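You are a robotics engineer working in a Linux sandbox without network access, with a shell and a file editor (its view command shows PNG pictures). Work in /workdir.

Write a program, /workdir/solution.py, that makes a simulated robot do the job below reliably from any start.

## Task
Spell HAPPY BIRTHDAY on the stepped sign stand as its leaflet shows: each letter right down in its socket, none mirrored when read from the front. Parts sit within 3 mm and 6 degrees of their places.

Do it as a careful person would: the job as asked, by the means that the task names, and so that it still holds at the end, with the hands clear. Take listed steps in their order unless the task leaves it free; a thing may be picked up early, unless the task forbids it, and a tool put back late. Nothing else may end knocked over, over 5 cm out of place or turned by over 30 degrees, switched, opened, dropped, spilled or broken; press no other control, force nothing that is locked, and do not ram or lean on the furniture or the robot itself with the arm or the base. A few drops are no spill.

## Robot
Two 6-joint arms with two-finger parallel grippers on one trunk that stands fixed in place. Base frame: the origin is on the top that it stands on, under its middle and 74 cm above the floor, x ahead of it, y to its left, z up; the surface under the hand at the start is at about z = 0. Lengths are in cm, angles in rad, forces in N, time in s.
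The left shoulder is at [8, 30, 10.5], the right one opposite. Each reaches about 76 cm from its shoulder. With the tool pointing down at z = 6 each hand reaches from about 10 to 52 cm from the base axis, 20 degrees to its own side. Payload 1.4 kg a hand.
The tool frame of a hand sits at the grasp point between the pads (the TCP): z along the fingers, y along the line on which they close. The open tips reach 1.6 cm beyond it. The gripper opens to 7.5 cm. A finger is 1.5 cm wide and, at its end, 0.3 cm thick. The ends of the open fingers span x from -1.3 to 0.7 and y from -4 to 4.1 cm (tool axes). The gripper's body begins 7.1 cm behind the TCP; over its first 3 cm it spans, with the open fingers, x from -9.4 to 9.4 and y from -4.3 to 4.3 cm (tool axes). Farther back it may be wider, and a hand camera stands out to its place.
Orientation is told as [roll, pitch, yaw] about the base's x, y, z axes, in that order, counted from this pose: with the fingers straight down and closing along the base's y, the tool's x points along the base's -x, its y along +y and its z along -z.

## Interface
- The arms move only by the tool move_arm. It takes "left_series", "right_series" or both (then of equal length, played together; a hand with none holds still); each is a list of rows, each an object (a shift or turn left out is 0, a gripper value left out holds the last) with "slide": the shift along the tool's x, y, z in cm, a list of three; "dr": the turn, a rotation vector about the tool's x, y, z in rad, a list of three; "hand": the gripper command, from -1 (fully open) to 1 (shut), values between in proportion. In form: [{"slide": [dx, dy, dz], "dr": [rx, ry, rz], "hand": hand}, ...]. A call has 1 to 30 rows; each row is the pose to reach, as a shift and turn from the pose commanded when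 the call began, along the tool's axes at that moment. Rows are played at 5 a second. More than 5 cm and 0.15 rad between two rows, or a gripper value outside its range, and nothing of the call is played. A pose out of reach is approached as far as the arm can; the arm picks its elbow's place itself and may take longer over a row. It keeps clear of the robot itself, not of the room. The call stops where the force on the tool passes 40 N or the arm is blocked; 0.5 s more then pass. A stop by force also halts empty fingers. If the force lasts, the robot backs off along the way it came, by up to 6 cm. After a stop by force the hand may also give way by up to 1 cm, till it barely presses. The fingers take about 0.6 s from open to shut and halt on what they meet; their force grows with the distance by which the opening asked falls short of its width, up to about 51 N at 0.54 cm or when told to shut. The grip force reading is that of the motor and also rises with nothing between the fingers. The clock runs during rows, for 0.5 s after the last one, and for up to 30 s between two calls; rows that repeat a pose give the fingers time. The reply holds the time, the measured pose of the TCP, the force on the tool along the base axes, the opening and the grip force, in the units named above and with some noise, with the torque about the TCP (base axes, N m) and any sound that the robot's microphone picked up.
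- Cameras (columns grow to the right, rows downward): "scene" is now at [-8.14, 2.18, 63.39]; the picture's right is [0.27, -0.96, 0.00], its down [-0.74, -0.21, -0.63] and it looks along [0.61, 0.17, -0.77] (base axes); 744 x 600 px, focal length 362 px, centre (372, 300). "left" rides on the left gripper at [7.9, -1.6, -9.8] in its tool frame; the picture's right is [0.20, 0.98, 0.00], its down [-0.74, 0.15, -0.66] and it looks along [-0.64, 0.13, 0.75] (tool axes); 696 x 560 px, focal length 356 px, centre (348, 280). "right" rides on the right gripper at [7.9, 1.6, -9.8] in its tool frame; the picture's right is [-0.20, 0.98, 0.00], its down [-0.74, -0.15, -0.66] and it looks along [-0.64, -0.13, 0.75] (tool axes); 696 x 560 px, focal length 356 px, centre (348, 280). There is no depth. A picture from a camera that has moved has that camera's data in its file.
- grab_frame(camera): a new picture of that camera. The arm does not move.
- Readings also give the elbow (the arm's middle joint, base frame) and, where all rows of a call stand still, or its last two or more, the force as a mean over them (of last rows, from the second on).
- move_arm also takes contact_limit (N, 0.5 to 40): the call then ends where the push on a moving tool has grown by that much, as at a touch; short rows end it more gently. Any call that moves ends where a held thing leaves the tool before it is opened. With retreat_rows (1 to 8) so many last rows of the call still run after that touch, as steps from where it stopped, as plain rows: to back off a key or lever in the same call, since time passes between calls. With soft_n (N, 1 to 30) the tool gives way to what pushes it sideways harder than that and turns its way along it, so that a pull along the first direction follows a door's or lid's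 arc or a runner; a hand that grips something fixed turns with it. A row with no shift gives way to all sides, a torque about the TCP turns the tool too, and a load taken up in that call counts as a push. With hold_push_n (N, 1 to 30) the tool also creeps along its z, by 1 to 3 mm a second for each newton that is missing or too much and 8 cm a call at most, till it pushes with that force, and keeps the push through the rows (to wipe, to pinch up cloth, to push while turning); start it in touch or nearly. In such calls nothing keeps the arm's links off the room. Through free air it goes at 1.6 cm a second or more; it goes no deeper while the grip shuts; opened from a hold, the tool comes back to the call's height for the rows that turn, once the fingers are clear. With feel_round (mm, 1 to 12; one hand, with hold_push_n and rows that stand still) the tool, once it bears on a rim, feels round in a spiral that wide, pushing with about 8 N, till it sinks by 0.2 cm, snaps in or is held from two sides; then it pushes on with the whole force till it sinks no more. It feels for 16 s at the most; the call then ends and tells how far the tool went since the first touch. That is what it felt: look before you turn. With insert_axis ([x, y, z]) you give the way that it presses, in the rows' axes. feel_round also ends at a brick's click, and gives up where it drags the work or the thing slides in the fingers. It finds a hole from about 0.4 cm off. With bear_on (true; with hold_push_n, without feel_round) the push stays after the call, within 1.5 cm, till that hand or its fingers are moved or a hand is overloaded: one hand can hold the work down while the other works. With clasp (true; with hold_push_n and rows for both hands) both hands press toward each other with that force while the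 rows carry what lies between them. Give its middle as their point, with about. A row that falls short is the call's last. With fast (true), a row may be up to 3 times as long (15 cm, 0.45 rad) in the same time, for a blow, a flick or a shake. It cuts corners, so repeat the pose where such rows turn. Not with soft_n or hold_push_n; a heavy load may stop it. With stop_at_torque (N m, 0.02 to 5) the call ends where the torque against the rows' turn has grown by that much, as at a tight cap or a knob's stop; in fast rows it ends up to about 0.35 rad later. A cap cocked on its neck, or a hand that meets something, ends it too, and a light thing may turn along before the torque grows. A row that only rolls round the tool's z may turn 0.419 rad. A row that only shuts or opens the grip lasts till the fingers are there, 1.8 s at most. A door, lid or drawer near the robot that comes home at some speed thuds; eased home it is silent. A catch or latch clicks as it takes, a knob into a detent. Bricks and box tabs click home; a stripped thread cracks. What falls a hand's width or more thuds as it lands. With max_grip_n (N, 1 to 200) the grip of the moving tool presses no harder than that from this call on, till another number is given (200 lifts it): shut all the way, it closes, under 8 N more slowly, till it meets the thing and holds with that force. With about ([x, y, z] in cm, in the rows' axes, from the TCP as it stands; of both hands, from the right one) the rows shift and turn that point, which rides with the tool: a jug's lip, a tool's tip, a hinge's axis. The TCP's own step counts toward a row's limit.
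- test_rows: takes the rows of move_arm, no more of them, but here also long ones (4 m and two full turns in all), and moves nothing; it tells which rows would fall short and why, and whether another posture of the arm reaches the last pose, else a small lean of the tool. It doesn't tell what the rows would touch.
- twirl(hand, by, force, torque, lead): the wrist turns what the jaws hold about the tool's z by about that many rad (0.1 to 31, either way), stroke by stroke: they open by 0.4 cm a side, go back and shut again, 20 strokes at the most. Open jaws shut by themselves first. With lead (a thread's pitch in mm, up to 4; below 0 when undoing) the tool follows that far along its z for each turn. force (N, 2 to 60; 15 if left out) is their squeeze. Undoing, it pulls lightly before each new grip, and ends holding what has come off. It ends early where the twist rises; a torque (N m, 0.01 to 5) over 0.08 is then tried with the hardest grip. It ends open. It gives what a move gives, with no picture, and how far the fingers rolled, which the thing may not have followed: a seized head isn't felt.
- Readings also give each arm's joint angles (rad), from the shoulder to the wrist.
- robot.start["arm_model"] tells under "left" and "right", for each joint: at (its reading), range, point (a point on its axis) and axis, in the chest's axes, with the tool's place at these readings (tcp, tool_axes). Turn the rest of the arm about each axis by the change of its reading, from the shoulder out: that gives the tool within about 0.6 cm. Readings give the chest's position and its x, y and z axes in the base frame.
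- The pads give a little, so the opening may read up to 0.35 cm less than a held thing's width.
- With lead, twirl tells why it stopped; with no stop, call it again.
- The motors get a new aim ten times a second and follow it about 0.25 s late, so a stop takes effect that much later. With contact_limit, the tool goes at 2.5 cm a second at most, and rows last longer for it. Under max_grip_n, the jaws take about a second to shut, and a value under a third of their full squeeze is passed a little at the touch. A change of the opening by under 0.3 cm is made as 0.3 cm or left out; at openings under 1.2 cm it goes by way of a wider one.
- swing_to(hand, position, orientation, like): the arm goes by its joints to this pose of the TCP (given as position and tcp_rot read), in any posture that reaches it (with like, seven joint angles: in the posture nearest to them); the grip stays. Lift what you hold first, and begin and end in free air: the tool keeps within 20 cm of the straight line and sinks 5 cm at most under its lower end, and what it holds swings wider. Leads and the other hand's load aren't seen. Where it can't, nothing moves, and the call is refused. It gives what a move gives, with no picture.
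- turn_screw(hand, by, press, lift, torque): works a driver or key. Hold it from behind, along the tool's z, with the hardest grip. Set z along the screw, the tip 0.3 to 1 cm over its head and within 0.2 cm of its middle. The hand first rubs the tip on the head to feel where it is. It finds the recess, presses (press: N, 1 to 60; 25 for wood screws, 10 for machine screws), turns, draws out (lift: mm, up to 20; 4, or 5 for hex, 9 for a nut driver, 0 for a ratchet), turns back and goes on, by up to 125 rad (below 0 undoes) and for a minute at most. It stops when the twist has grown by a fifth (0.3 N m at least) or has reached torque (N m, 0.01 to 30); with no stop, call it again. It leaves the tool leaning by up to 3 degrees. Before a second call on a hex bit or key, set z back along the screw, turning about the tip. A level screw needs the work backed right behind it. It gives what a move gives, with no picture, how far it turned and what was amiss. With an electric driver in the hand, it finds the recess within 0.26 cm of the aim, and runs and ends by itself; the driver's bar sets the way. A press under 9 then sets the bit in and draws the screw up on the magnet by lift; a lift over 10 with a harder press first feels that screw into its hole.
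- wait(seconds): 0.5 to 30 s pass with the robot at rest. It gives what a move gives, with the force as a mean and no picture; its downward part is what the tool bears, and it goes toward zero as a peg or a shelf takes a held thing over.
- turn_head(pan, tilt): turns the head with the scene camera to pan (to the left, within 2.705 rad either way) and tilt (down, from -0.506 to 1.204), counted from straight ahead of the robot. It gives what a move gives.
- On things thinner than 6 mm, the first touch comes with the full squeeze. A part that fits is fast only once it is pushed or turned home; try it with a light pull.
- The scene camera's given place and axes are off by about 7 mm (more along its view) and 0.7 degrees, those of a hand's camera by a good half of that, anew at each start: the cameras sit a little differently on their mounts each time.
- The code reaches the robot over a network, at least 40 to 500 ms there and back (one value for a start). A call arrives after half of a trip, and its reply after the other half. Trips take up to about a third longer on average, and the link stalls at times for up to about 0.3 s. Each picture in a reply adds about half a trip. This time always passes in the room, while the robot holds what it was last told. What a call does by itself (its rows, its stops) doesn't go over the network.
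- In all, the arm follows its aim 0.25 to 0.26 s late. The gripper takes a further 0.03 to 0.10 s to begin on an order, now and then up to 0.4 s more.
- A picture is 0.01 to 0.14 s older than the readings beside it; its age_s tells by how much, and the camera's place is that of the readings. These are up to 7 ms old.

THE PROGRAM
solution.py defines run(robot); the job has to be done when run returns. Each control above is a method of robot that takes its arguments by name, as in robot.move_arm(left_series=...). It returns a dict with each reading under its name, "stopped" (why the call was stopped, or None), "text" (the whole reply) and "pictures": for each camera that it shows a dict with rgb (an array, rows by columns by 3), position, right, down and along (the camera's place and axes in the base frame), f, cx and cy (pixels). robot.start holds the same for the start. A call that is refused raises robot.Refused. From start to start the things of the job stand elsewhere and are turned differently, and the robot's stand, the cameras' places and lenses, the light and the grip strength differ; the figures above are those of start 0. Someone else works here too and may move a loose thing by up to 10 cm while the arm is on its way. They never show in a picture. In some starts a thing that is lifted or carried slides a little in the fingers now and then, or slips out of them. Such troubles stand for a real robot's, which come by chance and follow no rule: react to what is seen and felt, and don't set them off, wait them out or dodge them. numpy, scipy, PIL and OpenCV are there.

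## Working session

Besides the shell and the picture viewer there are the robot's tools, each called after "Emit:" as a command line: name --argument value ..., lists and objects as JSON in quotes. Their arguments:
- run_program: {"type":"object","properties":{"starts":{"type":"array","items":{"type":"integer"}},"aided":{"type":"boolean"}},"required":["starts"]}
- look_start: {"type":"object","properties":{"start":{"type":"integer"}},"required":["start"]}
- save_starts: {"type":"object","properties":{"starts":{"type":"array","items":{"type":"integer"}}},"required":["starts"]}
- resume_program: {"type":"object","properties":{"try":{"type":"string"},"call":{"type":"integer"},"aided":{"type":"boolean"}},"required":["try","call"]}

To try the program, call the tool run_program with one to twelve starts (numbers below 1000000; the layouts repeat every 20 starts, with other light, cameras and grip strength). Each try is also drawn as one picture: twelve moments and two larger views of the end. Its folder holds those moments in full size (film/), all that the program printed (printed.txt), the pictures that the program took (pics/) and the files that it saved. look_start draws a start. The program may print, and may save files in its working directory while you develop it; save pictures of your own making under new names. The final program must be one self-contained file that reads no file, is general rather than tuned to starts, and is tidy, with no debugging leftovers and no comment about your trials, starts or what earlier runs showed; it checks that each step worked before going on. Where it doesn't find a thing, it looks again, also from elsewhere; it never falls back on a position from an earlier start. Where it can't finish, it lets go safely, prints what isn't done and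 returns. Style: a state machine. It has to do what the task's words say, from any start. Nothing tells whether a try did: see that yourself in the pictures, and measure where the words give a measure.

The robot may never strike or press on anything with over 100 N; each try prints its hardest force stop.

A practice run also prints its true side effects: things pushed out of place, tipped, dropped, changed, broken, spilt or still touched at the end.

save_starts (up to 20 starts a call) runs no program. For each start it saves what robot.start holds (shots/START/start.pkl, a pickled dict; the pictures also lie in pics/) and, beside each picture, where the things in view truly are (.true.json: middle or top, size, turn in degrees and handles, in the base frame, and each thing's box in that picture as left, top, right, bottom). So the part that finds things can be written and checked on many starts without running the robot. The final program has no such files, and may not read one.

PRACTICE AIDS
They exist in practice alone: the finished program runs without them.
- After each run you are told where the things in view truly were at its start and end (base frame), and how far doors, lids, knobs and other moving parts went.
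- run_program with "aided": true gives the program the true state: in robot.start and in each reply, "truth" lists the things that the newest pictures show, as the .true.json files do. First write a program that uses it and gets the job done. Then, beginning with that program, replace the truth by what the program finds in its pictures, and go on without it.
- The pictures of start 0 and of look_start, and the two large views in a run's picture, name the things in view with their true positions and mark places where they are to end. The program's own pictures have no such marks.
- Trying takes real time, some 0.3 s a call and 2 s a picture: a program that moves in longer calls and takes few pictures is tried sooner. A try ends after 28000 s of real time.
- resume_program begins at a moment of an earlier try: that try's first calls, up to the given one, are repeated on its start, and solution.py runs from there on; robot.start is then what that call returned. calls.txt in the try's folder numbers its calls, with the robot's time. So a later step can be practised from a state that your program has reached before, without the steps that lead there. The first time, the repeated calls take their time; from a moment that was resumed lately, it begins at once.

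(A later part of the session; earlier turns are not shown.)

```bash
cd /workdir; cat src/s1_geometry.py src/s2_shapes.py
```

```text
"""Spell HAPPY BIRTHDAY on the stepped sign stand.

Lengths are in cm and angles in rad. A pose is a 4 x 4 matrix. The frame of the
stand and of a letter has x in the reading direction, y to the rear and z up.
"""
import functools
import itertools
import math
from dataclasses import dataclass, field

import cv2
import numpy as np
from scipy.optimize import least_squares
from scipy.spatial import ConvexHull
from scipy.spatial.transform import Rotation

# ---------------------------------------------------------------- geometry

X, Y, Z = np.eye(3)
DOWN = np.diag([-1.0, 1.0, -1.0, 1.0])


def shift(offset):
    """Pose that only translates."""
    result = np.eye(4)
    result[:3, 3] = offset
    return result


def turn(vector):
    """Pose that only rotates, by a rotation vector."""
    result = np.eye(4)
    result[:3, :3] = cv2.Rodrigues(np.asarray(vector, float))[0]
    return result


def from_twist(twist):
    return shift(twist[:3]) @ turn(twist[3:])


def inverse(pose):
    result = np.eye(4)
    result[:3, :3] = pose[:3, :3].T
    result[:3, 3] = -pose[:3, 3] @ pose[:3, :3]
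    return result


def twist_between(start, end):
    """Shift and rotation vector from one pose to another, in the axes of the first."""
    step = inverse(start) @ end
    return np.concatenate([step[:3, 3], Rotation.from_matrix(step[:3, :3]).as_rotvec()])


def gap(start, end):
    """Distance and angle between two poses."""
    twist = twist_between(start, end)
    return np.linalg.norm(twist[:3]), np.linalg.norm(twist[3:])


def from_axes(axes, origin):
    left, _, right = np.linalg.svd(np.transpose(axes))
    result = shift(origin)
    result[:3, :3] = left @ right
    return result


def on_table(x, y, yaw):
    return shift([x, y, 0]) @ turn(yaw * Z)


def heading(pose):
    return math.atan2(pose[1, 0], pose[0, 0])


def place(pose, points):
    return points @ pose[:3, :3].T + pose[:3, 3]


def unit(vectors):
    return vectors / np.maximum(np.linalg.norm(vectors, axis=-1, keepdims=True), 1e-9)


def dot(first, second):
    return (first * second).sum(-1)


# ---------------------------------------------------------------- shapes of the things

FOOT = np.array([1.6, 1.0, 0.98])       # half length, half depth, height
HALF_THICK, STROKE = 0.638, 0.393       # half thickness of a glyph, radius of its strokes
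LOW, HIGH = 1.18, 4.66                  # heights between which the strokes run
SOCKET = np.array([1.641, 1.038, 0.75])  # half length, half depth, depth
PITCH = 4.0
# Each step of the stand: its word, half length, front, rear, height, middle of the sockets.
STEPS = (('HAPPY', 10.547, 0.815, 5.797, 6.7, 3.30), ('BIRTHDAY', 16.567, -5.745, 0.815, 2.07, -2.482))
LEAFLET_SIZE = (21.0, 19.3, 15.3, 26.5)  # half width, depth, how far back its top lies, height
ONE_WAY = 'PBRD'                        # letters that read wrongly from behind


def bowl(right, bulge, top, bottom):
    """A stroke that leaves the stem, bends round in half an ellipse and comes back."""
    angle = np.linspace(0, math.pi, 9)
    arc = zip(right - bulge * (1 - np.sin(angle)), bottom + (top - bottom) * (1 + np.cos(angle)) / 2)
    return [(STEM[0][0], top), *arc, (STEM[0][0], bottom)]


STEM = [(-0.993, LOW), (-0.993, HIGH)]
STROKES = {
    'H': [STEM, [(0.993, LOW), (0.993, HIGH)], [(-0.99, 2.97), (0.99, 2.97)]],
    'A': [[(-1.07, LOW), (0, HIGH), (1.07, LOW)], [(-0.7, 2.16), (0.7, 2.16)]],
    'P': [STEM, bowl(1.04, 0.91, HIGH, 2.77)],
    'Y': [[(-1.09, HIGH), (0, 2.86), (1.09, HIGH)], [(0, LOW), (0, 2.86)]],
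    'B': [STEM, bowl(0.89, 0.82, HIGH, 3.22), bowl(1.05, 1.3, 3.22, LOW)],
    'I': [[(0, LOW), (0, HIGH)], [(-0.59, HIGH), (0.59, HIGH)], [(-0.59, LOW), (0.59, LOW)]],
    'R': [STEM, bowl(0.99, 0.84, HIGH, 2.86), [(-0.04, 2.86), (1.02, LOW)]],
    'T': [[(0, LOW), (0, HIGH)], [(-1.085, HIGH), (1.085, HIGH)]],
    'D': [STEM, bowl(1.09, 1.65, HIGH, LOW)],
}


class Convex:
    """A convex solid, given by its corners."""

    def __init__(self, corners):
        self.corners = np.array(corners, float)
        self.planes = np.unique(ConvexHull(self.corners).equations.round(6), axis=0)

    def distance(self, points):
        return (points @ self.planes[:, :3].T + self.planes[:, 3]).max(-1)

    def span(self, eye, points):
        """Where the rays from the eye (0) through the points (1) enter and leave."""
        rate = (points - eye) @ self.planes[:, :3].T
        cross = -(self.planes[:, :3] @ eye + self.planes[:, 3]) / np.where(rate == 0, 1e-12, rate)
        return np.where(rate < 0, cross, 0).max(1), np.where(rate >= 0, cross, 1e3).min(1)

    def cast(self, eye, points):
        enter, leave = self.span(eye, points)
        return np.where(enter < leave, enter, np.inf)


def box(low, high):
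    return Convex(list(itertools.product(*zip(low, high))))


class Glyph:
    """The coloured part of a letter: round-ended strokes, drawn out along y."""

    CELL, REACH = 0.025, 4.0

    def __init__(self, strokes):
        self.segments = np.array([pair for stroke in strokes for pair in zip(stroke, stroke[1:])], float)
        self.bounds = box([-1.6, -HALF_THICK, FOOT[2]], [1.6, HALF_THICK, HIGH + STROKE])
        self.corner = np.array([0, 3.0]) - self.REACH
        ticks = np.arange(0, 2 * self.REACH, self.CELL)
        self.grid = self.flat_distance(np.stack(np.meshgrid(ticks, ticks), -1) + self.corner)
        self.outlines = self.trace()
        angle = np.arange(12) * math.pi / 6
        ring = STROKE * np.column_stack([np.cos(angle), np.sin(angle)])
        flat = np.maximum((self.segments[:, :, None] + ring).reshape(len(self.segments), -1, 2), [-9, FOOT[2]])
        self.pieces = np.concatenate([np.insert(flat, 1, y, axis=2) for y in (-HALF_THICK, HALF_THICK)], 1)

    def flat_distance(self, points):
        nearest = np.inf
        for start, end in self.segments:
            along = np.clip((points - start) @ (end - start) / ((end - start) @ (end - start)), 0, 1)
            nearest = np.minimum(nearest, np.linalg.norm(points - start - along[..., None] * (end - start), axis=-1))
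        return np.maximum(nearest - STROKE, FOOT[2] - points[..., 1])

    def trace(self):
        """Closed runs of points on the outline of the face, each with its normals."""
        outlines = []
        for contour in cv2.findContours((self.grid < 0).astype(np.uint8), cv2.RETR_LIST, cv2.CHAIN_APPROX_NONE)[0]:
            points = contour[:, 0] * self.CELL + self.corner
            for _ in range(2):
                distance = self.flat_distance(points)
                normals = unit(np.column_stack([self.flat_distance(points + 1e-4 * axis) - distance for axis in np.eye(2)]))
                points = points - distance[:, None] * normals
            outlines.append((np.insert(points, 1, 0, axis=1), np.insert(normals, 1, 0, axis=1)))
        return outlines

    def look_up(self, points):
        cell = np.clip((points[..., ::2] - self.corner) / self.CELL + 0.5, 0, len(self.grid) - 1).astype(int)
        return self.grid[cell[..., 1], cell[..., 0]]

    def distance(self, points):
        flat, depth = self.look_up(points), abs(points[..., 1]) - HALF_THICK
        solid = np.where((flat > 0) & (depth > 0), np.hypot(flat, depth), np.maximum(flat, depth))
        return np.maximum(solid, self.bounds.distance(points))

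    def cast(self, eye, points):
        enter, leave = self.bounds.span(eye, points)
        marks = enter[:, None] + (leave - enter)[:, None] * np.linspace(0, 1, 24)
        inside = self.look_up(eye + marks[..., None] * (points - eye)[:, None]) < 0
        return np.where(inside & (enter < leave)[:, None], marks, np.inf).min(1)

    def edges(self, eye):
        """Rim of the glyph as seen from the eye: points, tangents and outward directions."""
        found = []
        for points, normals in self.outlines:
            facing = dot(normals, eye - points) > 0
            for y in (-1, 1):
                rim = (facing != (y * eye[1] > HALF_THICK)) & (np.arange(len(points)) % 7 == 0)
                outward = np.where(facing[rim, None], y * Y, normals[rim])
                found.append((points[rim] + y * HALF_THICK * Y, np.cross(normals[rim], Y), outward))
            for index in np.nonzero(facing != np.roll(facing, 1))[0]:
                pair, outward = points[[index - 1, index]], normals[index - 1] + normals[index]
                bulge = pair[np.argmax(pair @ outward)]
                if normals[index - 1] @ normals[index] < 0.9:
                    bulge = np.array([bulge[0], 0, FOOT[2]]) if bulge[2] < FOOT[2] + 0.1 else None
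                if bulge is not None:
                    line = bulge + np.linspace(-0.7, 0.7, 7)[:, None] * HALF_THICK * Y
                    found.append((line, np.tile(Y, (7, 1)), np.tile(outward, (7, 1))))
        points, tangents, outward = map(np.vstack, zip(*found))
        across = unit(np.cross(tangents, eye - points))
        across *= np.sign(dot(across, outward))[:, None]
        free = np.isinf(self.cast(eye, points + 0.04 * across)) & np.isinf(self.cast(eye, points + 0.15 * across))
        return points[free], tangents[free], across[free], np.zeros(free.sum(), bool)


class Wireframe:
    """Straight edges, each between a first face and a second one that lies in more shade."""

    def __init__(self, lines, spacing):
        rows = []
        for start, end, first, second, rim in lines:
            start, end = np.array(start, float), np.array(end, float)
            count = max(2, int(np.linalg.norm(end - start) / spacing))
            rows += [(start + (end - start) * (i + 1) / (count + 1), unit(end - start), first, second, rim)
                     for i in range(count)]
        self.points, self.tangents, self.first, self.second, self.crease = map(np.array, zip(*rows))

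    def edges(self, eye):
        """Edges seen from the eye: points, tangents, outward directions and which are creases."""
        sight = unit(eye - self.points)
        first, second = dot(self.first, sight), dot(self.second, sight)
        rim = (first * second < 0) & (self.crease != 'hole')
        seen = np.where(self.crease == 'plain', rim, first > 0.1)
        outward = np.where((first > 0)[:, None], self.second, self.first)
        return self.points[seen], self.tangents[seen], outward[seen], ~rim[seen]


def ring_lines(low, high, height, face, crease):
    corners = [(low[0], low[1]), (high[0], low[1]), (high[0], high[1]), (low[0], high[1])]
    sides = [side * (-1 if crease == 'hole' else 1) for side in (-Y, X, Y, -X)]
    return [((*corners[i], height), (*corners[(i + 1) % 4], height), face, sides[i], crease) for i in range(4)]


def box_lines(low, high):
    posts = [((x, y, low[2]), (x, y, high[2]), side * X, end * Y, 'plain')
             for x, side in ((low[0], -1), (high[0], 1)) for y, end in ((low[1], -1), (high[1], 1))]
    return ring_lines(low, high, high[2], Z, 'top') + ring_lines(low, high, low[2], -Z, 'plain') + posts


@dataclass
class Shape:
    solids: list                                  # for collisions and lines of sight
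    rims: dict = field(default_factory=dict)      # edge models by the colour of their surface

    def __post_init__(self):
        corners = np.vstack([getattr(solid, 'bounds', solid).corners for solid in self.solids])
        self.middle = (corners.min(0) + corners.max(0)) / 2
        self.radius = np.linalg.norm(corners - self.middle, axis=1).max()


@dataclass(eq=False)
class Body:
    shape: Shape
    pose: np.ndarray

    @property
    def middle(self):
        return place(self.pose, self.shape.middle)

    def distance(self, points):
        local = place(inverse(self.pose), points)
        return np.min([solid.distance(local) for solid in self.shape.solids], axis=0)

    def cast(self, eye, points):
        back = inverse(self.pose)
        return np.min([solid.cast(place(back, eye), place(back, points)) for solid in self.shape.solids], axis=0)


def make_letters():
    low, high = -FOOT * [1, 1, 0], FOOT
    foot, frame = box(low, high), Wireframe(box_lines(low + 0.18 * Z, high), 0.18)
    glyphs = {kind: Glyph(strokes) for kind, strokes in STROKES.items()}
    return {kind: Shape([glyph, foot], {kind: glyph, 'pale': frame}) for kind, glyph in glyphs.items()}


def make_stand():
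    """The shape of the stand, and the kind and seated pose of each letter in the leaflet's order."""
    solids, lines, seats = [], [], []
    for word, half, front, rear, height, row in STEPS:
        solids.append(box([-half, front, 0], [half, rear, height]))
        lines += box_lines([-half, front, 0], [half, rear, height])
        for index, kind in enumerate(word):
            middle = np.array([(index - (len(word) - 1) / 2) * PITCH, row])
            lines += ring_lines(middle - SOCKET[:2], middle + SOCKET[:2], height, Z, 'hole')
            seats.append((kind, shift([*middle, height - SOCKET[2]])))
    return Shape(solids, {'wood': Wireframe(lines, 0.4)}), seats


def make_leaflet():
    """The folded card behind the stand, from the middle of its lower front edge."""
    half, depth, ridge, height = LEAFLET_SIZE
    corners = [(x, y, z) for x in (-half, half) for y, z in ((0, 0), (depth, 0), (ridge, height))]
    return Shape([Convex(corners)])


def resting_poses(shape):
    """Poses in which a letter lies on the table: on its front, its back, either side, or its head."""
    glyph, foot = shape.solids
    planes = ConvexHull(np.vstack([glyph.pieces.reshape(-1, 3), foot.corners])).equations
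    poses = []
    for side in (-Y, Y, -X, X, Z):
        near = planes[planes[:, :3] @ side > 0.85]
        plane = near[np.argmax(near[:, :3] @ [0, 0, 2.0] + near[:, 3])]
        pose = shift(-plane[3] * Z)
        pose[:3, :3] = Rotation.align_vectors([-Z], [plane[:3]])[0].as_matrix()
        poses.append(pose)
    return poses


LETTERS = make_letters()
LYING = {kind: resting_poses(shape) for kind, shape in LETTERS.items()}
STAND, SEATS = make_stand()
LEAFLET = make_leaflet()
```

```bash
cd /workdir; cat src/s3_vision.py src/s4_kinematics.py
```

```text
# ---------------------------------------------------------------- vision

# Ranges of hue (degrees) and of saturation for each surface, with the table taken as grey.
COLOURS = {'B': [(312, 346, 0.35, 1)], 'H': [(346, 369, 0.38, 1)], 'I': [(9, 24, 0.5, 1), (9, 29, 0.7, 1)],
           'D': [(9, 24.5, 0.32, 1)], 'P': [(35, 60, 0.52, 1), (29, 60, 0.72, 1)], 'Y': [(80, 135, 0.3, 1)],
           'T': [(155, 197, 0.3, 1)], 'A': [(203, 240, 0.3, 1)], 'R': [(248, 292, 0.25, 1)],
           'wood': [(23.5, 37, 0.27, 0.72)], 'pale': [(0, 361, -1, 0.22)]}


def table_colour(rgb):
    pixels = rgb[::4, ::4].reshape(-1, 3).astype(np.float32)
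    most, least = pixels.max(1), pixels.min(1)
    return np.median(pixels[(most - least < 0.25 * most) & (most > 70) & (most < 225)], axis=0)


class View:
    """A picture with the pose of its camera and the bodies of the robot that hide things in it."""

    def __init__(self, picture, grey, pose, screens=()):
        self.pose, self.screens = pose, list(screens)
        self.focal, self.centre = picture['f'], np.array([picture['cx'], picture['cy']]) - 0.5
        self.image = cv2.GaussianBlur(np.asarray(picture['rgb'], np.float32) / grey, (0, 0), 0.7)
        self.size = np.array(self.image.shape[1::-1])
        self.hue, self.saturation, self.value = cv2.split(cv2.cvtColor(self.image, cv2.COLOR_RGB2HSV))
        self.masks = {}

    @property
    def eye(self):
        return self.pose[:3, 3]

    def mask(self, colour):
        if colour not in self.masks:
            inside = np.zeros(self.hue.shape, bool)
            for first, last, least, most in COLOURS[colour]:
                hue = (self.hue >= first) & (self.hue < last) | (self.hue < last - 360)
                inside |= hue & (self.saturation > least) & (self.saturation <= most)
            inside &= self.value > (0.55 if colour == 'pale' else 0.15)
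            self.masks[colour] = inside.astype(np.uint8)
        return self.masks[colour]

    def depth(self, points):
        return (points - self.eye) @ self.pose[:3, 2]

    def project(self, points):
        local = (points - self.eye) @ self.pose[:3, :3]
        return self.centre + self.focal * local[..., :2] / np.maximum(local[..., 2:], 0.5)

    def rays(self, pixels):
        flat = (np.asarray(pixels) - self.centre) / self.focal
        return np.insert(flat, 2, 1, axis=-1) @ self.pose[:3, :3].T

    def at_height(self, pixels, height):
        rays = self.rays(pixels)
        return self.eye + rays * (height - self.eye[2]) / np.minimum(rays[..., 2:], -0.02)

    def shows(self, points, others=(), border=4):
        """Which of the points lie in the picture with nothing in front of them."""
        pixels = self.project(points)
        seen = (self.depth(points) > 3) & (pixels > border).all(1) & (pixels < self.size - 1 - border).all(1)
        sight = unit(points - self.eye)
        reach = np.linalg.norm(points - self.eye, axis=1)
        for body in (*self.screens, *others):
            near = seen & (np.linalg.norm(np.cross(sight, body.middle - self.eye), axis=1) < body.shape.radius)
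            if near.any():
                seen[near] = body.cast(self.eye, points[near]) > 1 - 0.12 / reach[near]
        return seen

    def find_edges(self, body, others, reach, colours):
        """Search across each expected edge of the body for the edge in the picture.

        Returns model points, the pixels found, the normals there and how many were sought.
        """
        found, sought = [], 0
        for colour in colours or body.shape.rims:
            points, tangents, outward, crease = body.shape.rims[colour].edges(place(inverse(body.pose), self.eye))
            seen = self.shows(place(body.pose, points), [body, *others])
            if not seen.any():
                continue
            points, tangents, outward, crease = points[seen], tangents[seen], outward[seen], crease[seen, None]
            pixels, ahead, aside = (self.project(place(body.pose, points + 0.01 * step))
                                    for step in (0, tangents, outward))
            normals = unit((ahead - pixels)[:, ::-1] * [1, -1])
            normals *= np.sign(dot(aside - pixels, normals))[:, None]
            offsets = np.arange(-reach - 3, reach + 4)
            line = (pixels[:, None] + offsets[:, None] * normals[:, None]).astype(np.float32)
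            profile = cv2.remap(self.image, line, None, cv2.INTER_LINEAR, borderMode=cv2.BORDER_REPLICATE)
            own = cv2.remap(self.mask(colour), line, None, cv2.INTER_NEAREST)
            change = profile[:, 4:-2] - profile[:, 2:-4]
            strength, darker = np.sqrt((change ** 2).mean(2)), change.mean(2) < 0
            inner, outer = np.maximum(own[:, :-6], own[:, 1:-5]), own[:, 6:]
            if colour in LETTERS:
                likely = inner * (1 - np.minimum(outer, own[:, 5:-1]))
            else:
                likely = inner * np.where(crease, outer * darker, np.where(outer, 0.5 * darker, 1))
            peak = np.zeros(strength.shape, bool)
            peak[:, 1:-1] = (strength[:, 1:-1] >= strength[:, :-2]) & (strength[:, 1:-1] > strength[:, 2:])
            nearness = np.exp(-(offsets[3:-3] / reach) ** 2)
            score = np.minimum(strength, 0.2) * (strength > 0.03) * likely * peak * nearness
            good = score.max(1) > 0.01
            best = score.argmax(1)[good]
            before, at, after = (strength[good, best + i] for i in (-1, 0, 1))
            offset = best - reach + 0.5 * (before - after) / np.minimum(before - 2 * at + after, -1e-6)
            found.append((points[good], pixels[good] + offset[:, None] * normals[good], normals[good]))
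            sought += len(points)
        empty = (np.zeros((0, 3)), np.zeros((0, 2)), np.zeros((0, 2)))
        return (*map(np.vstack, zip(empty, *found)), sought)

    def edge_errors(self, pose, pivot, points, pixels, normals):
        """Pixel errors of edge points, and their rates for a twist of the pose about the pivot."""
        to_camera = inverse(self.pose) @ pose
        local = place(to_camera, points)
        errors = dot(self.project(place(pose, points)) - pixels, normals)
        rate = np.column_stack([normals, -dot(normals, local[:, :2]) / local[:, 2]]) * self.focal / local[:, 2:]
        rate = rate @ (to_camera @ pivot)[:3, :3]
        return errors, np.hstack([rate, np.cross(place(inverse(pivot), points), rate)])


@dataclass
class Fit:
    pose: np.ndarray
    hits: int               # edge points that lie where the pose has them
    sought: int
    information: np.ndarray  # of the twist about the pivot

    @property
    def share(self):
        return self.hits / max(self.sought, 1)


def fit_pose(shape, guess, views, spread, reaches, others=(), colours=None, pivot=np.eye(4), prior=None):
    """Move a shape until its edges lie on those in the views.

    The spread tells how far the pose may be from the prior (the guess, if none is given),
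    as a twist of the pivot, a frame fixed to the shape. The reaches are the search widths in pixels, round by round.
    """
    pose, prior = guess, (guess if prior is None else prior) @ pivot
    stiffness = np.diag(np.asarray(spread, float) ** -2)
    for reach in reaches:
        edges = [view.find_edges(Body(shape, pose), others, reach, colours) for view in views]
        scale = 0.7 if reach <= 3 else reach / 2.5
        for _ in range(3):
            errors, rates = map(np.concatenate, zip(*(view.edge_errors(pose, pivot, *found[:3])
                                                      for view, found in zip(views, edges))))
            weights = 0.3 / (scale + errors ** 2 / scale) ** 2
            information = rates.T @ (rates * weights[:, None])
            pull = rates.T @ (weights * errors) - stiffness @ twist_between(pose @ pivot, prior)
            pose = pose @ pivot @ from_twist(-np.linalg.solve(information + stiffness, pull)) @ inverse(pivot)
    return Fit(pose, int((abs(errors) < 0.9).sum()), sum(found[3] for found in edges), information)


# ---------------------------------------------------------------- shape and kinematics of the arms

SIDES = {'left': 1.0, 'right': -1.0}
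HIP = np.array([6.0, 30.0, 10.5])       # point on the first axis of the left arm
SHOULDER, UPPER_ARM, WRIST = 2.0, 26.4, 7.4
FOREARM, BEND = math.hypot(24.5, 6.0), math.atan2(6.0, 24.5)
HUB_TO_TCP = np.array([4.4, 0.0, 16.63])
LOWEST = np.array([-2.583, -1.536, BEND, -1.536, 0.035, -2.059])
HIGHEST = np.array([3.019, 2.059, 3.054, 1.536, 3.107, 2.059])
SAG = np.array([2.2e-4, 1.5e-4, 7e-4])  # give of shoulder, elbow and wrist per cm of the hand's lever
# Outline of a finger's inner face (tool x, z), and its thickness by z.
FINGER_FRONT = np.array([(0.5, 1.6), (0.7, 0.8), (0.9, -2.0), (1.1, -7.0)])
FINGER_BACK = np.array([(-1.1, 1.6), (-1.6, 0.8), (-3.0, -1.3), (-5.0, -3.2), (-7.0, -4.3), (-9.6, -5.2), (-9.6, -7.0)])
FINGER_THICKNESS = ([-6.0, 1.6], [2.6, 0.3])
FULL_OPENING = 7.5


def chain(side, joints):
    """Tool poses, and the places of shoulder, elbow, wrist and hub, for any number of postures."""
    sign, q = SIDES[side], np.moveaxis(np.asarray(joints, float)[..., None], -2, 0)
    out = np.cos(q[0]) * X - sign * np.sin(q[0]) * Y
    aside = np.cos(q[0]) * Y + sign * np.sin(q[0]) * X
    forearm, hand = q[1] + q[2] - BEND, q[1] + q[2] + q[3]
    shoulder = HIP * [1, sign, 1] + SHOULDER * out
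    elbow = shoulder + UPPER_ARM * (out * np.sin(q[1]) + Z * np.cos(q[1]))
    wrist = elbow + FOREARM * (out * np.sin(forearm) + Z * np.cos(forearm))
    ahead, under = out * np.sin(hand) + Z * np.cos(hand), out * np.cos(hand) - Z * np.sin(hand)
    hub = wrist + WRIST * ahead
    along = ahead * np.sin(q[4]) - sign * aside * np.cos(q[4])
    across = aside * np.sin(q[4]) + sign * ahead * np.cos(q[4])
    front = under * np.cos(q[5]) - sign * across * np.sin(q[5])
    closing = across * np.cos(q[5]) + sign * under * np.sin(q[5])
    tool = np.zeros(hub.shape[:-1] + (4, 4))
    tool[..., :3, :] = np.stack([front, closing, along, hub + HUB_TO_TCP[0] * front + HUB_TO_TCP[2] * along], -1)
    tool[..., 3, 3] = 1
    return tool, np.stack([shoulder, elbow, wrist, hub, hub - 6.5 * under], -2)


def solve_joints(side, tool):
    """Joint angles that put the tool at a pose, or None if it is too far away."""
    sign, front, along = SIDES[side], tool[:3, 0], tool[:3, 2]
    hub = tool[:3, 3] - tool[:3, :3] @ HUB_TO_TCP - HIP * [1, sign, 1]
    bearing = math.atan2(hub[1], hub[0])
    out, aside = np.array([[math.cos(bearing), math.sin(bearing), 0], [-math.sin(bearing), math.cos(bearing), 0]])
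    hand = math.atan2(-along[2], along @ out) + math.pi / 2
    far, up = hub @ out - SHOULDER - WRIST * math.sin(hand), hub[2] - WRIST * math.cos(hand)
    cosine = (far * far + up * up - UPPER_ARM ** 2 - FOREARM ** 2) / (2 * UPPER_ARM * FOREARM)
    if abs(cosine) >= 1:
        return None
    elbow = math.acos(cosine)
    shoulder = math.atan2(far, up) - math.atan2(FOREARM * math.sin(elbow), UPPER_ARM + FOREARM * cosine)
    swing = math.acos(np.clip(-sign * along @ aside, -1, 1))
    under = out * math.cos(hand) - Z * math.sin(hand)
    across = aside * math.sin(swing) + sign * (out * math.sin(hand) + Z * math.cos(hand)) * math.cos(swing)
    return np.array([-sign * bearing, shoulder, elbow + BEND, hand - shoulder - elbow - BEND, swing,
                     -sign * math.atan2(front @ across, front @ under)])


def leeway(joints):
    """How far the nearest joint is from the end of its range."""
    return min((joints - LOWEST).min(), (HIGHEST - joints).min())


def sag(joints):
    """How much further the weight of the hand bends the joints than their motors tell."""
    q = np.moveaxis(joints, -1, 0)
    hand = (WRIST + 4) * np.sin(q[1] + q[2] + q[3])
    forearm = hand + FOREARM * np.sin(q[1] + q[2] - BEND)
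    result = np.zeros(np.shape(joints))
    result[..., 1:4] = SAG * np.stack([forearm + UPPER_ARM * np.sin(q[1]), forearm, hand], -1)
    return result


def finger_bodies(tool, opening):
    """The fingers, slightly enlarged, as they stand in the way of the hand's camera."""
    bodies = []
    for sign in (-1, 1):
        corners = [(x, sign * (opening / 2 + y), z) for x, z, thickness in
                   ((0.65, 1.7, 0.45), (-1.2, 1.7, 0.45), (1.2, -1.0, 0.9), (1.4, -7, 2.9), (-7, -5, 2.9))
                   for y in (0, thickness)]
        bodies.append(Body(Shape([Convex(corners)]), tool))
    return bodies + [Body(Shape([box([-9.4, -4.9, -11], [1.6, 4.9, -6.3])]), tool)]


@functools.lru_cache
def hand_balls(side, opening):
    """Balls (x, y, z, radius in the tool frame) that fill the fingers, the gripper and its camera."""
    balls = []
    for z in (1.6, 1.2, 0.8, 0.3, -0.2, -0.8, -1.4, -2.1, -3.0, -4.0, -5.2):
        front, back = (np.interp(-z, -edge[:, 1], edge[:, 0]) for edge in (FINGER_FRONT, FINGER_BACK))
        radius = np.interp(z, *FINGER_THICKNESS) / 2
        for sign in (-1, 1):
            balls += [(x, sign * opening / 2, z, 0) for x in (front, back)]
            balls += [(x, sign * (opening / 2 + radius), z, radius) for x in np.linspace(back + radius, front - radius, 3)]
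    balls += [(x, y, -8.2, 1.7) for x in (-8.2, -5.6, -3.0, -0.4) for y in (-2.9, 0, 2.9)]
    balls += [(-4.4, 0, z, 3.3) for z in (-11, -14, -17)]
    balls += [(8.7, -1.8 * SIDES[side], -10.7, 2.1), (5.5, -SIDES[side], -12, 1.8), (2, 0, -12, 1.8)]
    return np.array(balls)


def link_balls(points):
    """Centres and radii of balls along the upper arm, the forearm and the wrist."""
    marks = ((0, 1, (0, 0.2, 0.4, 0.6, 0.8, 1), 4.5), (1, 2, (0.2, 0.4, 0.6, 0.8, 1), 4.5),
             (2, 3, (0.5, 1), 3.8), (3, 4, (1,), 3.8))
    centres = [points[..., a, :] + part * (points[..., b, :] - points[..., a, :])
               for a, b, parts, _ in marks for part in parts]
    return np.stack(centres, -2), np.array([radius for _, _, parts, radius in marks for _ in parts])


def link_bodies(tool, points):
    """Rough hulls of an arm's links and gripper, as they stand in the way of the other cameras."""
    cube = np.array(list(itertools.product((-4.5, 4.5), repeat=3)))
    joints = [points[0] * [1, 1, 0], *points[:4]]
    hulls = [np.vstack([start + cube, end + cube]) for start, end in zip(joints, joints[1:])]
    hulls.append(place(tool, box([-10, -5, -20], [10.5, 5, -5]).corners))
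    return [Body(Shape([Convex(hull)]), np.eye(4)) for hull in hulls]
```

```bash
cd /workdir; cat src/s5_arm.py
```

```text
# ---------------------------------------------------------------- moving an arm

ROW_SHIFT, ROW_TURN = 4.2, 0.135        # longest step between two rows of a call
FINGERTIP = np.array([0.45, 3.9, 1.6])  # outermost point of an open finger, as its camera sees it
# Usual size of an arm's errors: joint offsets, twist of the camera's mount, shift and tilt of the base.
ERROR_SPREAD = np.concatenate([np.repeat([0.008, 0.04, 0.3, 0.006], 3), [1.0, 0.6, 0.2, 0.015, 0.015]])


class Halted(Exception):
    """A move could not be made, or did not run to its end."""


class Arm:
    """One arm. Postures are joint angles as the motors read them; poses are calibrated ones."""

    def __init__(self, robot, side):
        self.robot, self.side = robot, side
        sign = SIDES[side]
        self.lens = from_axes([[0.202 * sign, 0.979, 0.002 * sign], [-0.738, 0.153 * sign, -0.657],
                               [-0.643, 0.133 * sign, 0.754]], [7.88, -1.57 * sign, -9.8])
        self.set_errors(np.zeros(len(ERROR_SPREAD)))
        self.grey = table_colour(np.asarray(robot.start['pictures'][side]['rgb'])[:200])
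        self.read(robot.start)
        self.command, self.in_step = self.posture, False
        self.trim = np.zeros(6)         # what is added to a command to make up for friction and load

    def set_errors(self, errors):
        self.errors, self.offsets = errors, errors[:6]
        self.mount = self.lens @ from_twist(errors[6:12])
        hip = shift(HIP * [1, SIDES[self.side], 0])
        self.base = hip @ from_twist(np.append(errors[12:], 0)) @ inverse(hip)

    def read(self, reply):
        tool = shift(reply[self.side + '_position'])
        tool[:3, :3] = Rotation.from_euler('xyz', reply[self.side + '_tcp_rot']).as_matrix() @ DOWN[:3, :3]
        self.posture = self.posture_of(tool, reply)
        self.opening = reply[self.side + '_gripper_width']
        self.force = np.array(reply[self.side + '_force'])

    def posture_of(self, tool, reply=None):
        posture = solve_joints(self.side, tool)
        if posture is None:
            return np.delete(reply[self.side + '_joint angles'], 2) if reply else self.posture
        return posture

    def frames(self, postures):
        tools, points = chain(self.side, postures + self.offsets + sag(postures))
        return self.base @ tools, place(self.base, points)

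    def tool(self, posture=None):
        return self.frames(self.posture if posture is None else posture)[0]

    def camera(self, posture=None):
        return self.tool(posture) @ self.mount

    def aim(self, tool, room=0.03):
        """The posture that brings the tool to a pose with that much room in every joint, or None."""
        joints = solve_joints(self.side, inverse(self.base) @ tool)
        if joints is None:
            return None
        posture = joints - self.offsets - sag(joints - self.offsets)
        return posture if min(leeway(joints), leeway(posture)) > room else None

    def bodies(self):
        tool, points = self.frames(self.posture)
        return finger_bodies(tool, self.opening) + link_bodies(tool, points)

    def make_view(self, picture):
        read = from_axes([picture['right'], picture['down'], picture['along']], picture['position'])
        self.posture = self.posture_of(read @ inverse(self.lens))
        return View(picture, self.grey, self.camera(), self.bodies()[:5])

    def look(self):
        return self.make_view(self.robot.grab_frame(camera=self.side)['pictures'][self.side])

    def play(self, commands, opening=None, **options):
        """One call through the commanded postures."""
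        start, rows = chain(self.side, self.command)[0], []
        for tool in chain(self.side, commands)[0]:
            twist = twist_between(start, tool)
            rows.append({'slide': twist[:3].tolist(), 'dr': twist[3:].tolist()})
            if opening is not None:
                rows[-1]['hand'] = float(np.clip(1 - opening / 3.77, -1, 1)) if opening < FULL_OPENING else -1.0
        try:
            reply = self.robot.move_arm(**{self.side + '_series': rows}, **options)
        except self.robot.Refused as refusal:
            raise Halted(str(refusal)) from None
        self.read(reply)
        self.command = np.array(commands[-1])
        trouble = reply['stopped'] or next((key for key in reply if 'out of reach' in key), None)
        if trouble:
            self.command, self.trim, self.in_step = self.posture, np.zeros(6), False
            raise Halted(trouble)

    def get_in_step(self):
        """Give an absolute command, so that the shifts of later rows start from a known pose."""
        tool = chain(self.side, self.posture)[0]
        angles = Rotation.from_matrix((tool @ DOWN)[:3, :3]).as_euler('xyz')
        try:
            reply = self.robot.swing_to(hand=self.side, position=tool[:3, 3].tolist(), orientation=angles.tolist(),
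                                        like=np.insert(self.posture, 2, 0).tolist())
        except self.robot.Refused:
            return
        self.command, self.trim, self.in_step = self.posture, np.zeros(6), True
        self.read(reply)

    def sweep(self, posture, opening=None):
        """Move all joints evenly to a posture, easing in and out."""
        self.trim = np.zeros(6)
        tools = chain(self.side, np.linspace(self.command, posture, 13))[0]
        steps = np.array([gap(*pair) for pair in zip(tools, tools[1:])]) / [ROW_SHIFT, ROW_TURN]
        length = 12 * steps.max()
        calls = int(length / 18) + 1
        eased = (1 - np.cos(np.linspace(0, math.pi, int(1.57 * length / calls) + 3)[1:])) / 2
        for end in np.linspace(self.command, posture, calls + 1)[1:]:
            self.play(self.command + eased[:, None] * (end - self.command), opening)

    def path(self, tools, step):
        """Commands along straight lines from the commanded pose through the given ones."""
        commands, start = [], self.tool(self.command - self.trim)
        for tool in tools:
            twist, (length, angle) = twist_between(start, tool), gap(start, tool)
            count = int(max(length / step, angle / min(0.2 * step, 0.1))) + 1
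            commands += [self.aim(start @ from_twist(twist * (i + 1) / count), 0.004) for i in range(count)]
            start = tool
        if any(command is None for command in commands):
            raise Halted('the way is out of reach')
        return [np.clip(command + self.trim, LOWEST + 0.002, HIGHEST - 0.002) for command in commands]

    def glide(self, *tools, step=1.0, **options):
        """Move the tool along straight lines, by about that many cm a row."""
        commands = self.path(tools, step)
        commands.append(commands[-1])
        for first in range(0, len(commands), 30):
            self.play(commands[first:first + 30], **options)

    def settle(self, tool, within=0.08, rounds=4, step=1.0):
        """Glide to a pose in free air, and correct the command until the joints are there."""
        self.glide(tool, step=step)
        wanted = self.command - self.trim
        for _ in range(rounds):
            length, angle = gap(self.tool(), tool)
            if length < within and angle < 0.1 * within:
                break
            self.trim = np.clip(self.trim + wanted - self.posture, -0.03, 0.03)
            self.play([np.clip(wanted + self.trim, LOWEST + 0.002, HIGHEST - 0.002)] * 2)

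    def set_opening(self, opening, rows=3):
        self.play([self.command] * rows, opening)


@dataclass
class Sighting:
    """The stand as a hand's camera saw it."""
    arm: Arm
    posture: np.ndarray
    view: View
    fit: Fit


def find_fingertips(views):
    """Pixels of the two open fingertips: the top of what is dark in all pictures alike."""
    dark = np.median([view.value for view in views], axis=0) < 0.62
    _, parts = cv2.connectedComponents(dark.astype(np.uint8))
    rows, columns = np.nonzero(parts == np.bincount(parts[dark], minlength=1).argmax())
    tips = []
    for half in (columns < views[0].centre[0], columns > views[0].centre[0]):
        if not half.any():
            return None
        top = rows[half].min()
        tips.append([columns[half & (rows <= top + 2)].mean(), top - 0.5])
    return np.array(tips)


def calibrate(sightings, stand):
    """Fit the errors of the arms and the pose of the stand to the sightings.

    Returns that pose and, for each sighting, its misfit in standard deviations.
    """
    arms = list(dict.fromkeys(sighting.arm for sighting in sightings))
    noise = np.diag(np.repeat([0.06, 0.0025], 3) ** 2)
    weights = [np.linalg.inv(np.linalg.cholesky(noise + np.linalg.inv(each.fit.information + 1e-3 * np.eye(6))))
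               for each in sightings]
    seen = [inverse(each.view.pose) @ each.fit.pose for each in sightings]
    views = {arm: [each.view for each in sightings if each.arm is arm] for arm in arms}
    tips = {arm: find_fingertips(views[arm]) for arm in arms if len(views[arm]) >= 3}

    def misfits(values):
        for arm, errors in zip(arms, np.split(values[3:], len(arms))):
            arm.set_errors(errors)
        parts = []
        for each, weight, relative in zip(sightings, weights, seen):
            pivot = shift(inverse(relative)[:3, 3])
            parts.append(weight @ twist_between(on_table(*values[:3]) @ pivot, each.arm.camera(each.posture) @ relative @ pivot))
        for arm, pixels in tips.items():
            if pixels is not None:
                local = place(inverse(arm.mount), FINGERTIP * [[1, -1, 1], [1, 1, 1]])
                view = views[arm][0]
                parts.append((view.centre + view.focal * local[:, :2] / local[:, 2:] - pixels).ravel() / 0.8)
        return np.concatenate(parts + [arm.errors / ERROR_SPREAD for arm in arms])

    start = np.concatenate([[*stand[:2, 3], heading(stand)]] + [arm.errors for arm in arms])
    scale = np.concatenate([[0.5, 0.5, 0.02]] + [ERROR_SPREAD] * len(arms))
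    values = least_squares(misfits, start, loss='soft_l1', f_scale=2.0, x_scale=scale, ftol=1e-4).x
    misfit = misfits(values)[:6 * len(sightings)].reshape(-1, 6)
    return on_table(*values[:3]), np.sqrt((misfit ** 2).mean(1))
```

```bash
cd /workdir; cat src/s6_finding.py src/s7_planning.py
```

```text
# ---------------------------------------------------------------- finding the things

def blobs(mask, least):
    """Pixel coordinates of each patch of the mask that has at least that many."""
    count, parts, stats, _ = cv2.connectedComponentsWithStats(mask)
    for index in range(1, count):
        left, top, width, height, area = stats[index]
        if area >= least:
            yield np.argwhere(parts[top:top + height, left:left + width] == index)[:, ::-1] + [left, top]


def find_stand(view, others=()):
    """The stand anywhere in a picture that shows it from afar, or None."""
    def fit_from(guess):
        return fit_pose(STAND, guess, [view], [3, 3, 0.5, 0.02, 0.02, 0.3], (8, 6, 4, 3, 3), others)

    fits = []
    for pixels in blobs(cv2.morphologyEx(view.mask('wood'), cv2.MORPH_OPEN, np.ones((3, 3))), 600):
        points = view.at_height(pixels, 3.5)[:, :2]
        if np.linalg.norm(np.median(points, axis=0)) > 80:
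            continue
        middle, sides, angle = cv2.minAreaRect(points.astype(np.float32))
        if not 20 < max(sides) < 50:
            continue
        yaw = math.radians(angle + (90 if sides[1] > sides[0] else 0))
        for half, back, aslant in itertools.product((0, math.pi), (-4, -2, 0, 2, 4), (-0.1, 0, 0.1)):
            fits.append(fit_from(on_table(*middle, yaw + half + aslant) @ shift(back * Y)))
    if not fits:
        return None
    rough = max(fits, key=lambda fit: fit.hits).pose
    for aside, back in itertools.product((-PITCH, -PITCH / 2, 0, PITCH / 2, PITCH), (-1.5, 0, 1.5)):
        fits.append(fit_from(on_table(*rough[:2, 3], heading(rough)) @ shift([aside, back, 0])))
    best = max(fits, key=lambda fit: fit.hits)
    return best if best.hits > 150 and best.share > 0.55 else None


def sight_stand(view, stand, others=(), search=True):
    """Fit the stand in a hand's picture, allowing for a camera that points some degrees off."""
    pivot, spread = shift(place(inverse(stand), view.eye)), np.repeat([1.5, 0.06], 3)
    best = None
    for across, down in itertools.product((0, -0.06, 0.06), repeat=2) if search else [(0, 0)]:
        guess = view.pose @ turn([down, across, 0]) @ inverse(view.pose) @ stand
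        fit = fit_pose(STAND, guess, [view], spread, (24, 16, 10, 6, 4, 3, 3), others, pivot=pivot)
        best = fit if best is None or fit.hits > best.hits else best
    return best if best.hits > 120 and best.share > 0.45 else None


def find_leaflet(views, stand):
    """The card behind the stand: the pose at which its outline has paper inside and less light outside."""
    half, _, ridge, height = LEAFLET_SIZE
    up = unit(np.array([0, ridge, height]))
    foot = np.linspace(-half, half, 40)[:, None] * X
    rise = np.linspace(1, math.hypot(ridge, height), 20)[:, None] * up
    outline = np.vstack([foot, foot + rise[-1], rise - half * X, rise + half * X])
    outward = np.repeat([-up, up, -X, X], [40, 40, 20, 20], axis=0)
    best = stand @ shift(9.2 * Y)
    for span, margin in (([10, 5, 0.2], 0.7), ([1.5, 1, 0.04], 0.3)):
        poses = np.array([best @ on_table(*step) for step in itertools.product(*np.linspace(-1, 1, 15) * np.c_[span])])
        score = np.zeros(len(poses))
        for view in views:
            sides = [np.einsum('nij,kj->nki', poses[:, :3, :3], outline + way * margin * outward) + poses[:, None, :3, 3]
                     for way in (-1, 1)]
            inner, outer = (cv2.remap(view.value, view.project(side).astype(np.float32), None, cv2.INTER_LINEAR)
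                            for side in sides)
            score += (np.clip(inner - outer, -0.15, 0.15) * (outer > 0.7)).mean(1)
        best = poses[score.argmax()]
    return best


class Patch:
    """What a view tells about one colour round a point: 1 where it is, -1 where not, 0 where hidden."""

    DENSITY = 9.0   # pixels per cm

    def __init__(self, view, kind, point, radius, others):
        self.view, self.glyph = view, LETTERS[kind].solids[0]
        self.scale = self.DENSITY * view.depth(point) / view.focal
        self.size = int(2 * radius * self.DENSITY)
        self.origin = view.project(point) - self.size / 2 / self.scale
        ticks = np.arange(self.size) / self.scale
        pixels = (np.stack(np.meshgrid(ticks, ticks), -1) + self.origin).astype(np.float32)
        own, hue, saturation = (cv2.remap(layer, pixels, None, cv2.INTER_NEAREST)
                                for layer in (view.mask(kind), view.hue, view.saturation))
        coarse = pixels[::2, ::2]
        points = view.eye + view.rays(coarse.reshape(-1, 2)) * (view.depth(point) - 1.0)
        clear = view.shows(points, others, border=0).reshape(coarse.shape[:2]).astype(np.uint8)
        clear = cv2.erode(cv2.resize(clear, own.shape, interpolation=cv2.INTER_NEAREST), np.ones((3, 3))) > 0
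        coloured = (saturation > 0.4) & ((hue < 23) | (hue > 36) | (saturation > 0.72))
        self.evidence = (clear * np.where(own > 0, 1, np.where(coloured, -0.3, -1))).astype(np.float32)

    def draw(self, pose):
        canvas = np.zeros((self.size, self.size), np.uint8)
        pieces = (self.view.project(place(pose, self.glyph.pieces)) - self.origin) * self.scale * 16
        for piece in pieces.astype(np.int32):
            cv2.fillConvexPoly(canvas, cv2.convexHull(piece), 1, cv2.LINE_8, 4)
        return canvas

    def slide(self, pose):
        """Shift a pose over the table to where its outline covers the colour best; with that cover."""
        canvas = self.draw(pose)
        left, top, width, height = cv2.boundingRect(canvas)
        if width == 0:
            return 0.0, pose
        cover = cv2.matchTemplate(self.evidence, canvas[top:top + height, left:left + width].astype(np.float32), cv2.TM_CCORR)
        _, best, _, corner = cv2.minMaxLoc(cover)
        middle = place(pose, 3 * Z)
        moved = self.view.at_height(self.view.project(middle) + np.subtract(corner, (left, top)) / self.scale, middle[2])
        return best, shift(moved - middle) @ pose

    def overlap(self, pose):
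        """Agreement of the glyph's outline with the colour (0 to 1), and the share of it that is in sight."""
        canvas = self.draw(pose)
        inside, near = canvas > 0, cv2.dilate(canvas, np.ones((11, 11))) > 0
        core = cv2.erode(canvas, np.ones((3, 3))) > 0
        both = (inside & (self.evidence > 0)).sum()
        wrong = -self.evidence[core & (self.evidence < 0)].sum() + (near & ~inside & (self.evidence > 0)).sum()
        return both / max(both + wrong, 1), (self.evidence[inside] != 0).sum() / max(inside.sum(), 1)


@dataclass(eq=False)
class Letter(Body):
    kind: str = ''
    quality: float = 0.0    # how well it fitted the picture, 0 to 1
    lead: float = 0.0       # by how much better than when turned round
    range: float = 99.0     # how far off the camera was

    @property
    def upright(self):
        return self.pose[2, 2] > 0.97


def judge(view, kind, guess, others, spread=(1, 1, 0.15, 0.008, 0.008, 0.3), reaches=(8, 5, 3, 3)):
    """Fit a letter from a guess at its pose, and tell how well it fits. The spread is in the table's axes."""
    level = shift(place(guess, 2.5 * Z))
    shape, own = LETTERS[kind], inverse(guess) @ level
    fit = fit_pose(shape, guess, [view], spread, reaches, others, [kind], pivot=own)
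    letter = Letter(shape, fit.pose, kind)
    overlap, in_sight = Patch(view, kind, letter.middle, 4.5, others).overlap(fit.pose)
    letter.range = float(np.linalg.norm(letter.middle - view.eye))
    letter.quality = overlap * (0.5 + 0.5 * fit.share) * min(1, in_sight / 0.6)
    return letter


def match_letter(view, kind, pixels, others, rests):
    """The letter that explains a patch of colour best, among the given ways of resting on the table."""
    height = np.mean([place(rest, 3 * Z)[2] for rest in rests])
    point = view.at_height(pixels.mean(0), height)
    extent = np.ptp(pixels, axis=0).max() * view.depth(point) / view.focal
    patch = Patch(view, kind, point, np.clip(extent / 2 + 2.5, 5, 8), others)
    tries = []
    for rest, yaw in itertools.product(rests, np.arange(0, 2 * math.pi, math.pi / 12)):
        pose = turn(yaw * Z) @ rest
        tries.append(patch.slide(shift((point - place(pose, 3 * Z)) * [1, 1, 0]) @ pose))
    found = []
    for _, pose in sorted(tries, key=lambda each: -each[0]):
        if all(difference(kind, pose, other.pose)[1] > 0.4 for other in found):
            found.append(judge(view, kind, pose, others))
        if len(found) == 3:
            break
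    best = max(found, key=lambda letter: letter.quality)
    if kind in ONE_WAY:
        found.append(judge(view, kind, patch.slide(best.pose @ turn(math.pi * Z))[1], others))
        best = max(found, key=lambda letter: letter.quality)
    rivals = [letter.quality for letter in found if difference(kind, letter.pose, best.pose)[1] > 0.8]
    best.lead = best.quality - max(rivals, default=0)
    return best


def likenesses(kind, pose):
    """The poses in which a letter looks the same as in this one."""
    return [pose] if kind in ONE_WAY else [pose, pose @ turn(math.pi * Z)]


def difference(kind, pose, other):
    """Distance of the middles and angle between two poses of a letter."""
    middle = shift(2.5 * Z)
    return min((gap(like @ middle, other @ middle) for like in likenesses(kind, pose)), key=lambda pair: pair[1])


def colour_patches(view, known, fixtures):
    """Kind and pixels of each patch of a letter's colour and size that no known letter explains."""
    taken = np.zeros(view.hue.shape, np.uint8)
    for letter in known:
        if view.depth(letter.middle) > 4:
            for piece in view.project(place(letter.pose, letter.shape.solids[0].pieces)).astype(np.int32):
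                cv2.fillConvexPoly(taken, cv2.convexHull(piece), 1)
    free = 1 - cv2.dilate(taken, np.ones((5, 5)))
    for kind in LETTERS:
        for pixels in blobs(view.mask(kind) & free, 40):
            point = view.at_height(pixels.mean(0), 2.5)
            area = len(pixels) * (view.depth(point) / view.focal) ** 2
            if not (2.0 < area < 45 and np.linalg.norm(point - view.eye) < 85 and view.shows(point[None], fixtures)[0]):
                continue
            glow = np.median((view.saturation + 0.25 * view.value)[pixels[:, 1], pixels[:, 0]])
            if kind not in 'ID' or (kind == 'I') == (glow > 0.95):
                yield kind, pixels


# ---------------------------------------------------------------- planning

THICKNESS = 2 * HALF_THICK
APPROACH_OPENING, RELEASE_OPENING = 3.0, 2.3
HEAD_POLE = Body(Shape([box([-12, -8, 0], [8, 8, 70])]), np.eye(4))
# The strips beside the work and behind it, in the stand's frame, are left to whatever else is kept there.
OUTSKIRTS = Shape([box([43, 9, 0], [90, 40, 28]), box([-90, 9, 0], [-46, 40, 28])])
LETTER_BALLS = np.array([(x, y, z, 0) for x in (-1.6, 0, 1.6) for y in (-1, 0, 1) for z in (0, 1)]
                        + [(x, 0, z, 0.7) for x in (-0.8, 0.8) for z in (1.7, 3, 4.4)])
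SIGHT_LINE = turn(0.4 * X)      # from a hand's camera to the middle of the picture above the fingers


def face_hold(height, half, lean):
    """Pose of the tool in the frame of a letter that it holds by its faces, the camera's side lower by lean."""
    return shift(height * Z) @ turn(half * Z) @ turn(-lean * Y) @ DOWN @ shift(0.3 * X)


@dataclass
class Station:
    """A pose of the tool at a letter or at its place, and the gate in free air from which it is approached."""
    tool: np.ndarray
    gate: np.ndarray
    cost: float


class Room:
    """What is known to stand on the table, and where the arms can go among it."""

    def __init__(self, arms):
        self.arms = arms
        self.stand = Body(STAND, np.eye(4))
        self.leaflet = Body(LEAFLET, np.eye(4))
        self.loose = []         # letters that are not in their sockets and not in a hand
        self.seated = {}        # the others, by the number of their seat
        self.random = np.random.default_rng(0)

    def set_stand(self, pose):
        self.stand.pose = pose
        for number, letter in self.seated.items():
            letter.pose = self.seat(number)

    def seat(self, number):
        return self.stand.pose @ SEATS[number][1]

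    def bodies(self, but=None):
        return [body for body in (self.stand, self.leaflet, *self.seated.values(), *self.loose) if body is not but]

    def clearance(self, arm, postures, opening, hold=None, but=None):
        """Free space round the arm, and round a letter held in that way, for each posture."""
        tools, points = arm.frames(np.reshape(postures, (-1, 6)))
        balls = hand_balls(arm.side, opening)
        if hold is not None:
            balls = np.vstack([balls, np.column_stack([place(inverse(hold), LETTER_BALLS[:, :3]), LETTER_BALLS[:, 3]])])
        links, link_radii = link_balls(points)
        hand = np.einsum('nij,kj->nki', tools[:, :3, :3], balls[:, :3]) + tools[:, None, :3, 3]
        centres, radii = np.concatenate([hand, links], 1), np.concatenate([balls[:, 3], link_radii])
        free = centres[..., 2] - radii
        obstacles = [(HEAD_POLE, 0), (Body(OUTSKIRTS, self.stand.pose), 0)]
        obstacles += [(body, 1.2 if body is self.leaflet else 0.007 * getattr(body, 'range', 0)) for body in self.bodies(but)]
        for body, doubt in obstacles:
            near = np.linalg.norm(centres - body.middle, axis=2) - radii < body.shape.radius + 6
            if near.any():
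                free[near] = np.minimum(free[near], body.distance(centres[near]) - radii[near.nonzero()[1]] - doubt)
        least = free.min(1)
        trunk = np.concatenate([links[:, :5], points[:, :1] * [1, 1, 0.4]], 1)
        least = np.minimum(least, (np.linalg.norm(hand[:, :, None] - trunk[:, None], axis=3).min(2) - balls[:, 3]).min(1) - 5.5)
        for other in self.arms:
            if other is not arm:
                tool, joints = other.frames(other.posture)
                theirs = np.vstack([link_balls(joints)[0], place(tool, np.array([[0, 0, -2], [-7, 0, -8], [7, 0, -10], [-4, 0, -12]]))])
                apart = np.linalg.norm(centres[:, :, None] - theirs, axis=3).min(2) - radii
                least = np.minimum(least, apart.min(1) - 8)
        return least

    def station(self, arm, tool, hold, opening, gates, but=None):
        """The tool at work with a letter held in that way, by the first of the gates that is free; or None."""
        posture = arm.aim(tool, 0.06)
        if posture is None:
            return None
        tight = min(self.clearance(arm, posture, width, but=but)[0] for width in (THICKNESS, opening))
        if tight < 0.05:
            return None
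        for rank, offset in enumerate(gates):
            way = [arm.aim(shift(part * offset) @ tool, 0.04) for part in np.linspace(0.2, 1, 5)]
            if any(each is None for each in way):
                continue
            if self.clearance(arm, way, opening, but=but).min() > min(0.8 * tight, 0.5) \
                    and self.clearance(arm, way[-1], opening, hold, but)[0] > 0.6:
                cost = 2 * max(0.7 - tight, 0) + 4 * max(0.25 - leeway(posture), 0) + 0.1 * rank
                return Station(tool, shift(offset) @ tool, cost)
        return None

    def table_station(self, arm, pose, hold, but=None):
        return self.station(arm, pose @ hold, hold, APPROACH_OPENING, [rise * Z for rise in (6.5, 5.5, 4.5)], but)

    def seat_station(self, arm, pose, hold, but=None):
        front = -self.stand.pose[:3, 1]
        gates = [rise * Z + out * front for rise, out in ((6.5, 0), (5, 0), (4, 0), (4, 3), (3, 4))]
        return self.station(arm, pose @ hold, hold, RELEASE_OPENING, gates, but)

    def route(self, arm, goal, opening, hold=None):
        """Postures to sweep through, on a way to the goal that keeps well clear of everything."""
        start = arm.command
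        ends = arm.frames(np.array([start, goal]))[0][:, :3, 3]
        room = self.clearance(arm, [start, goal], opening, hold)

        def is_free(way, wanted):
            for first, second in zip(way, way[1:]):
                postures = np.linspace(first, second, int(abs(second - first).max() / 0.035) + 3)
                away = np.linalg.norm(arm.frames(postures)[0][:, None, :3, 3] - ends, axis=2)
                needed = np.minimum(wanted, (room - 0.1 + 0.15 * np.maximum(away - 1, 0)).min(1))
                if (self.clearance(arm, postures, opening, hold) < needed).any():
                    return False
            return True

        lifts = [np.array([0, -back, fold, 0, 0, 0]) for back, fold in ((0.12, 0), (0.25, 0), (0.4, 0.15), (0.7, 0.3))]
        detours = [[]] + [[(start + goal) / 2 + 1.3 * lift] for lift in lifts[:2]]
        detours += [[start + first, goal + second] for first, second in itertools.product(lifts, repeat=2)]
        for _ in range(120):
            parts = np.sort(self.random.random(2))
            detours.append([start + part * (goal - start) + self.random.normal([0, -0.35, 0, 0, 0, 0], 0.3) for part in parts])
        for wanted in (2.5, 1.2):
            for detour in detours:
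                detour = [np.clip(via, LOWEST + 0.1, HIGHEST - 0.1) for via in detour]
                if is_free([start, *detour, goal], wanted):
                    return [*detour, goal]
        raise Halted('no free way')

    def viewpoints(self, arm, target, distances, opening, least=3.0):
        """Postures, with that much free space round the arm, in which its camera looks at the target."""
        postures, back = [], inverse(arm.mount @ SIGHT_LINE)
        for bearing, slant, roll in itertools.product(np.arange(12) * math.pi / 6, (0.3, 0.6, 0.9), np.arange(8) * math.pi / 4):
            sight = shift(target) @ turn(bearing * Z) @ turn((math.pi - slant) * X) @ turn(roll * Z)
            postures += [arm.aim(sight @ shift(-distance * Z) @ back, 0.12) for distance in distances]
        postures = np.array([posture for posture in postures if posture is not None]).reshape(-1, 6)
        if len(postures):
            postures = postures[arm.frames(postures)[0][:, 2, 3] > 6 + least]
        return postures[self.clearance(arm, postures, opening) > least] if len(postures) else postures
```

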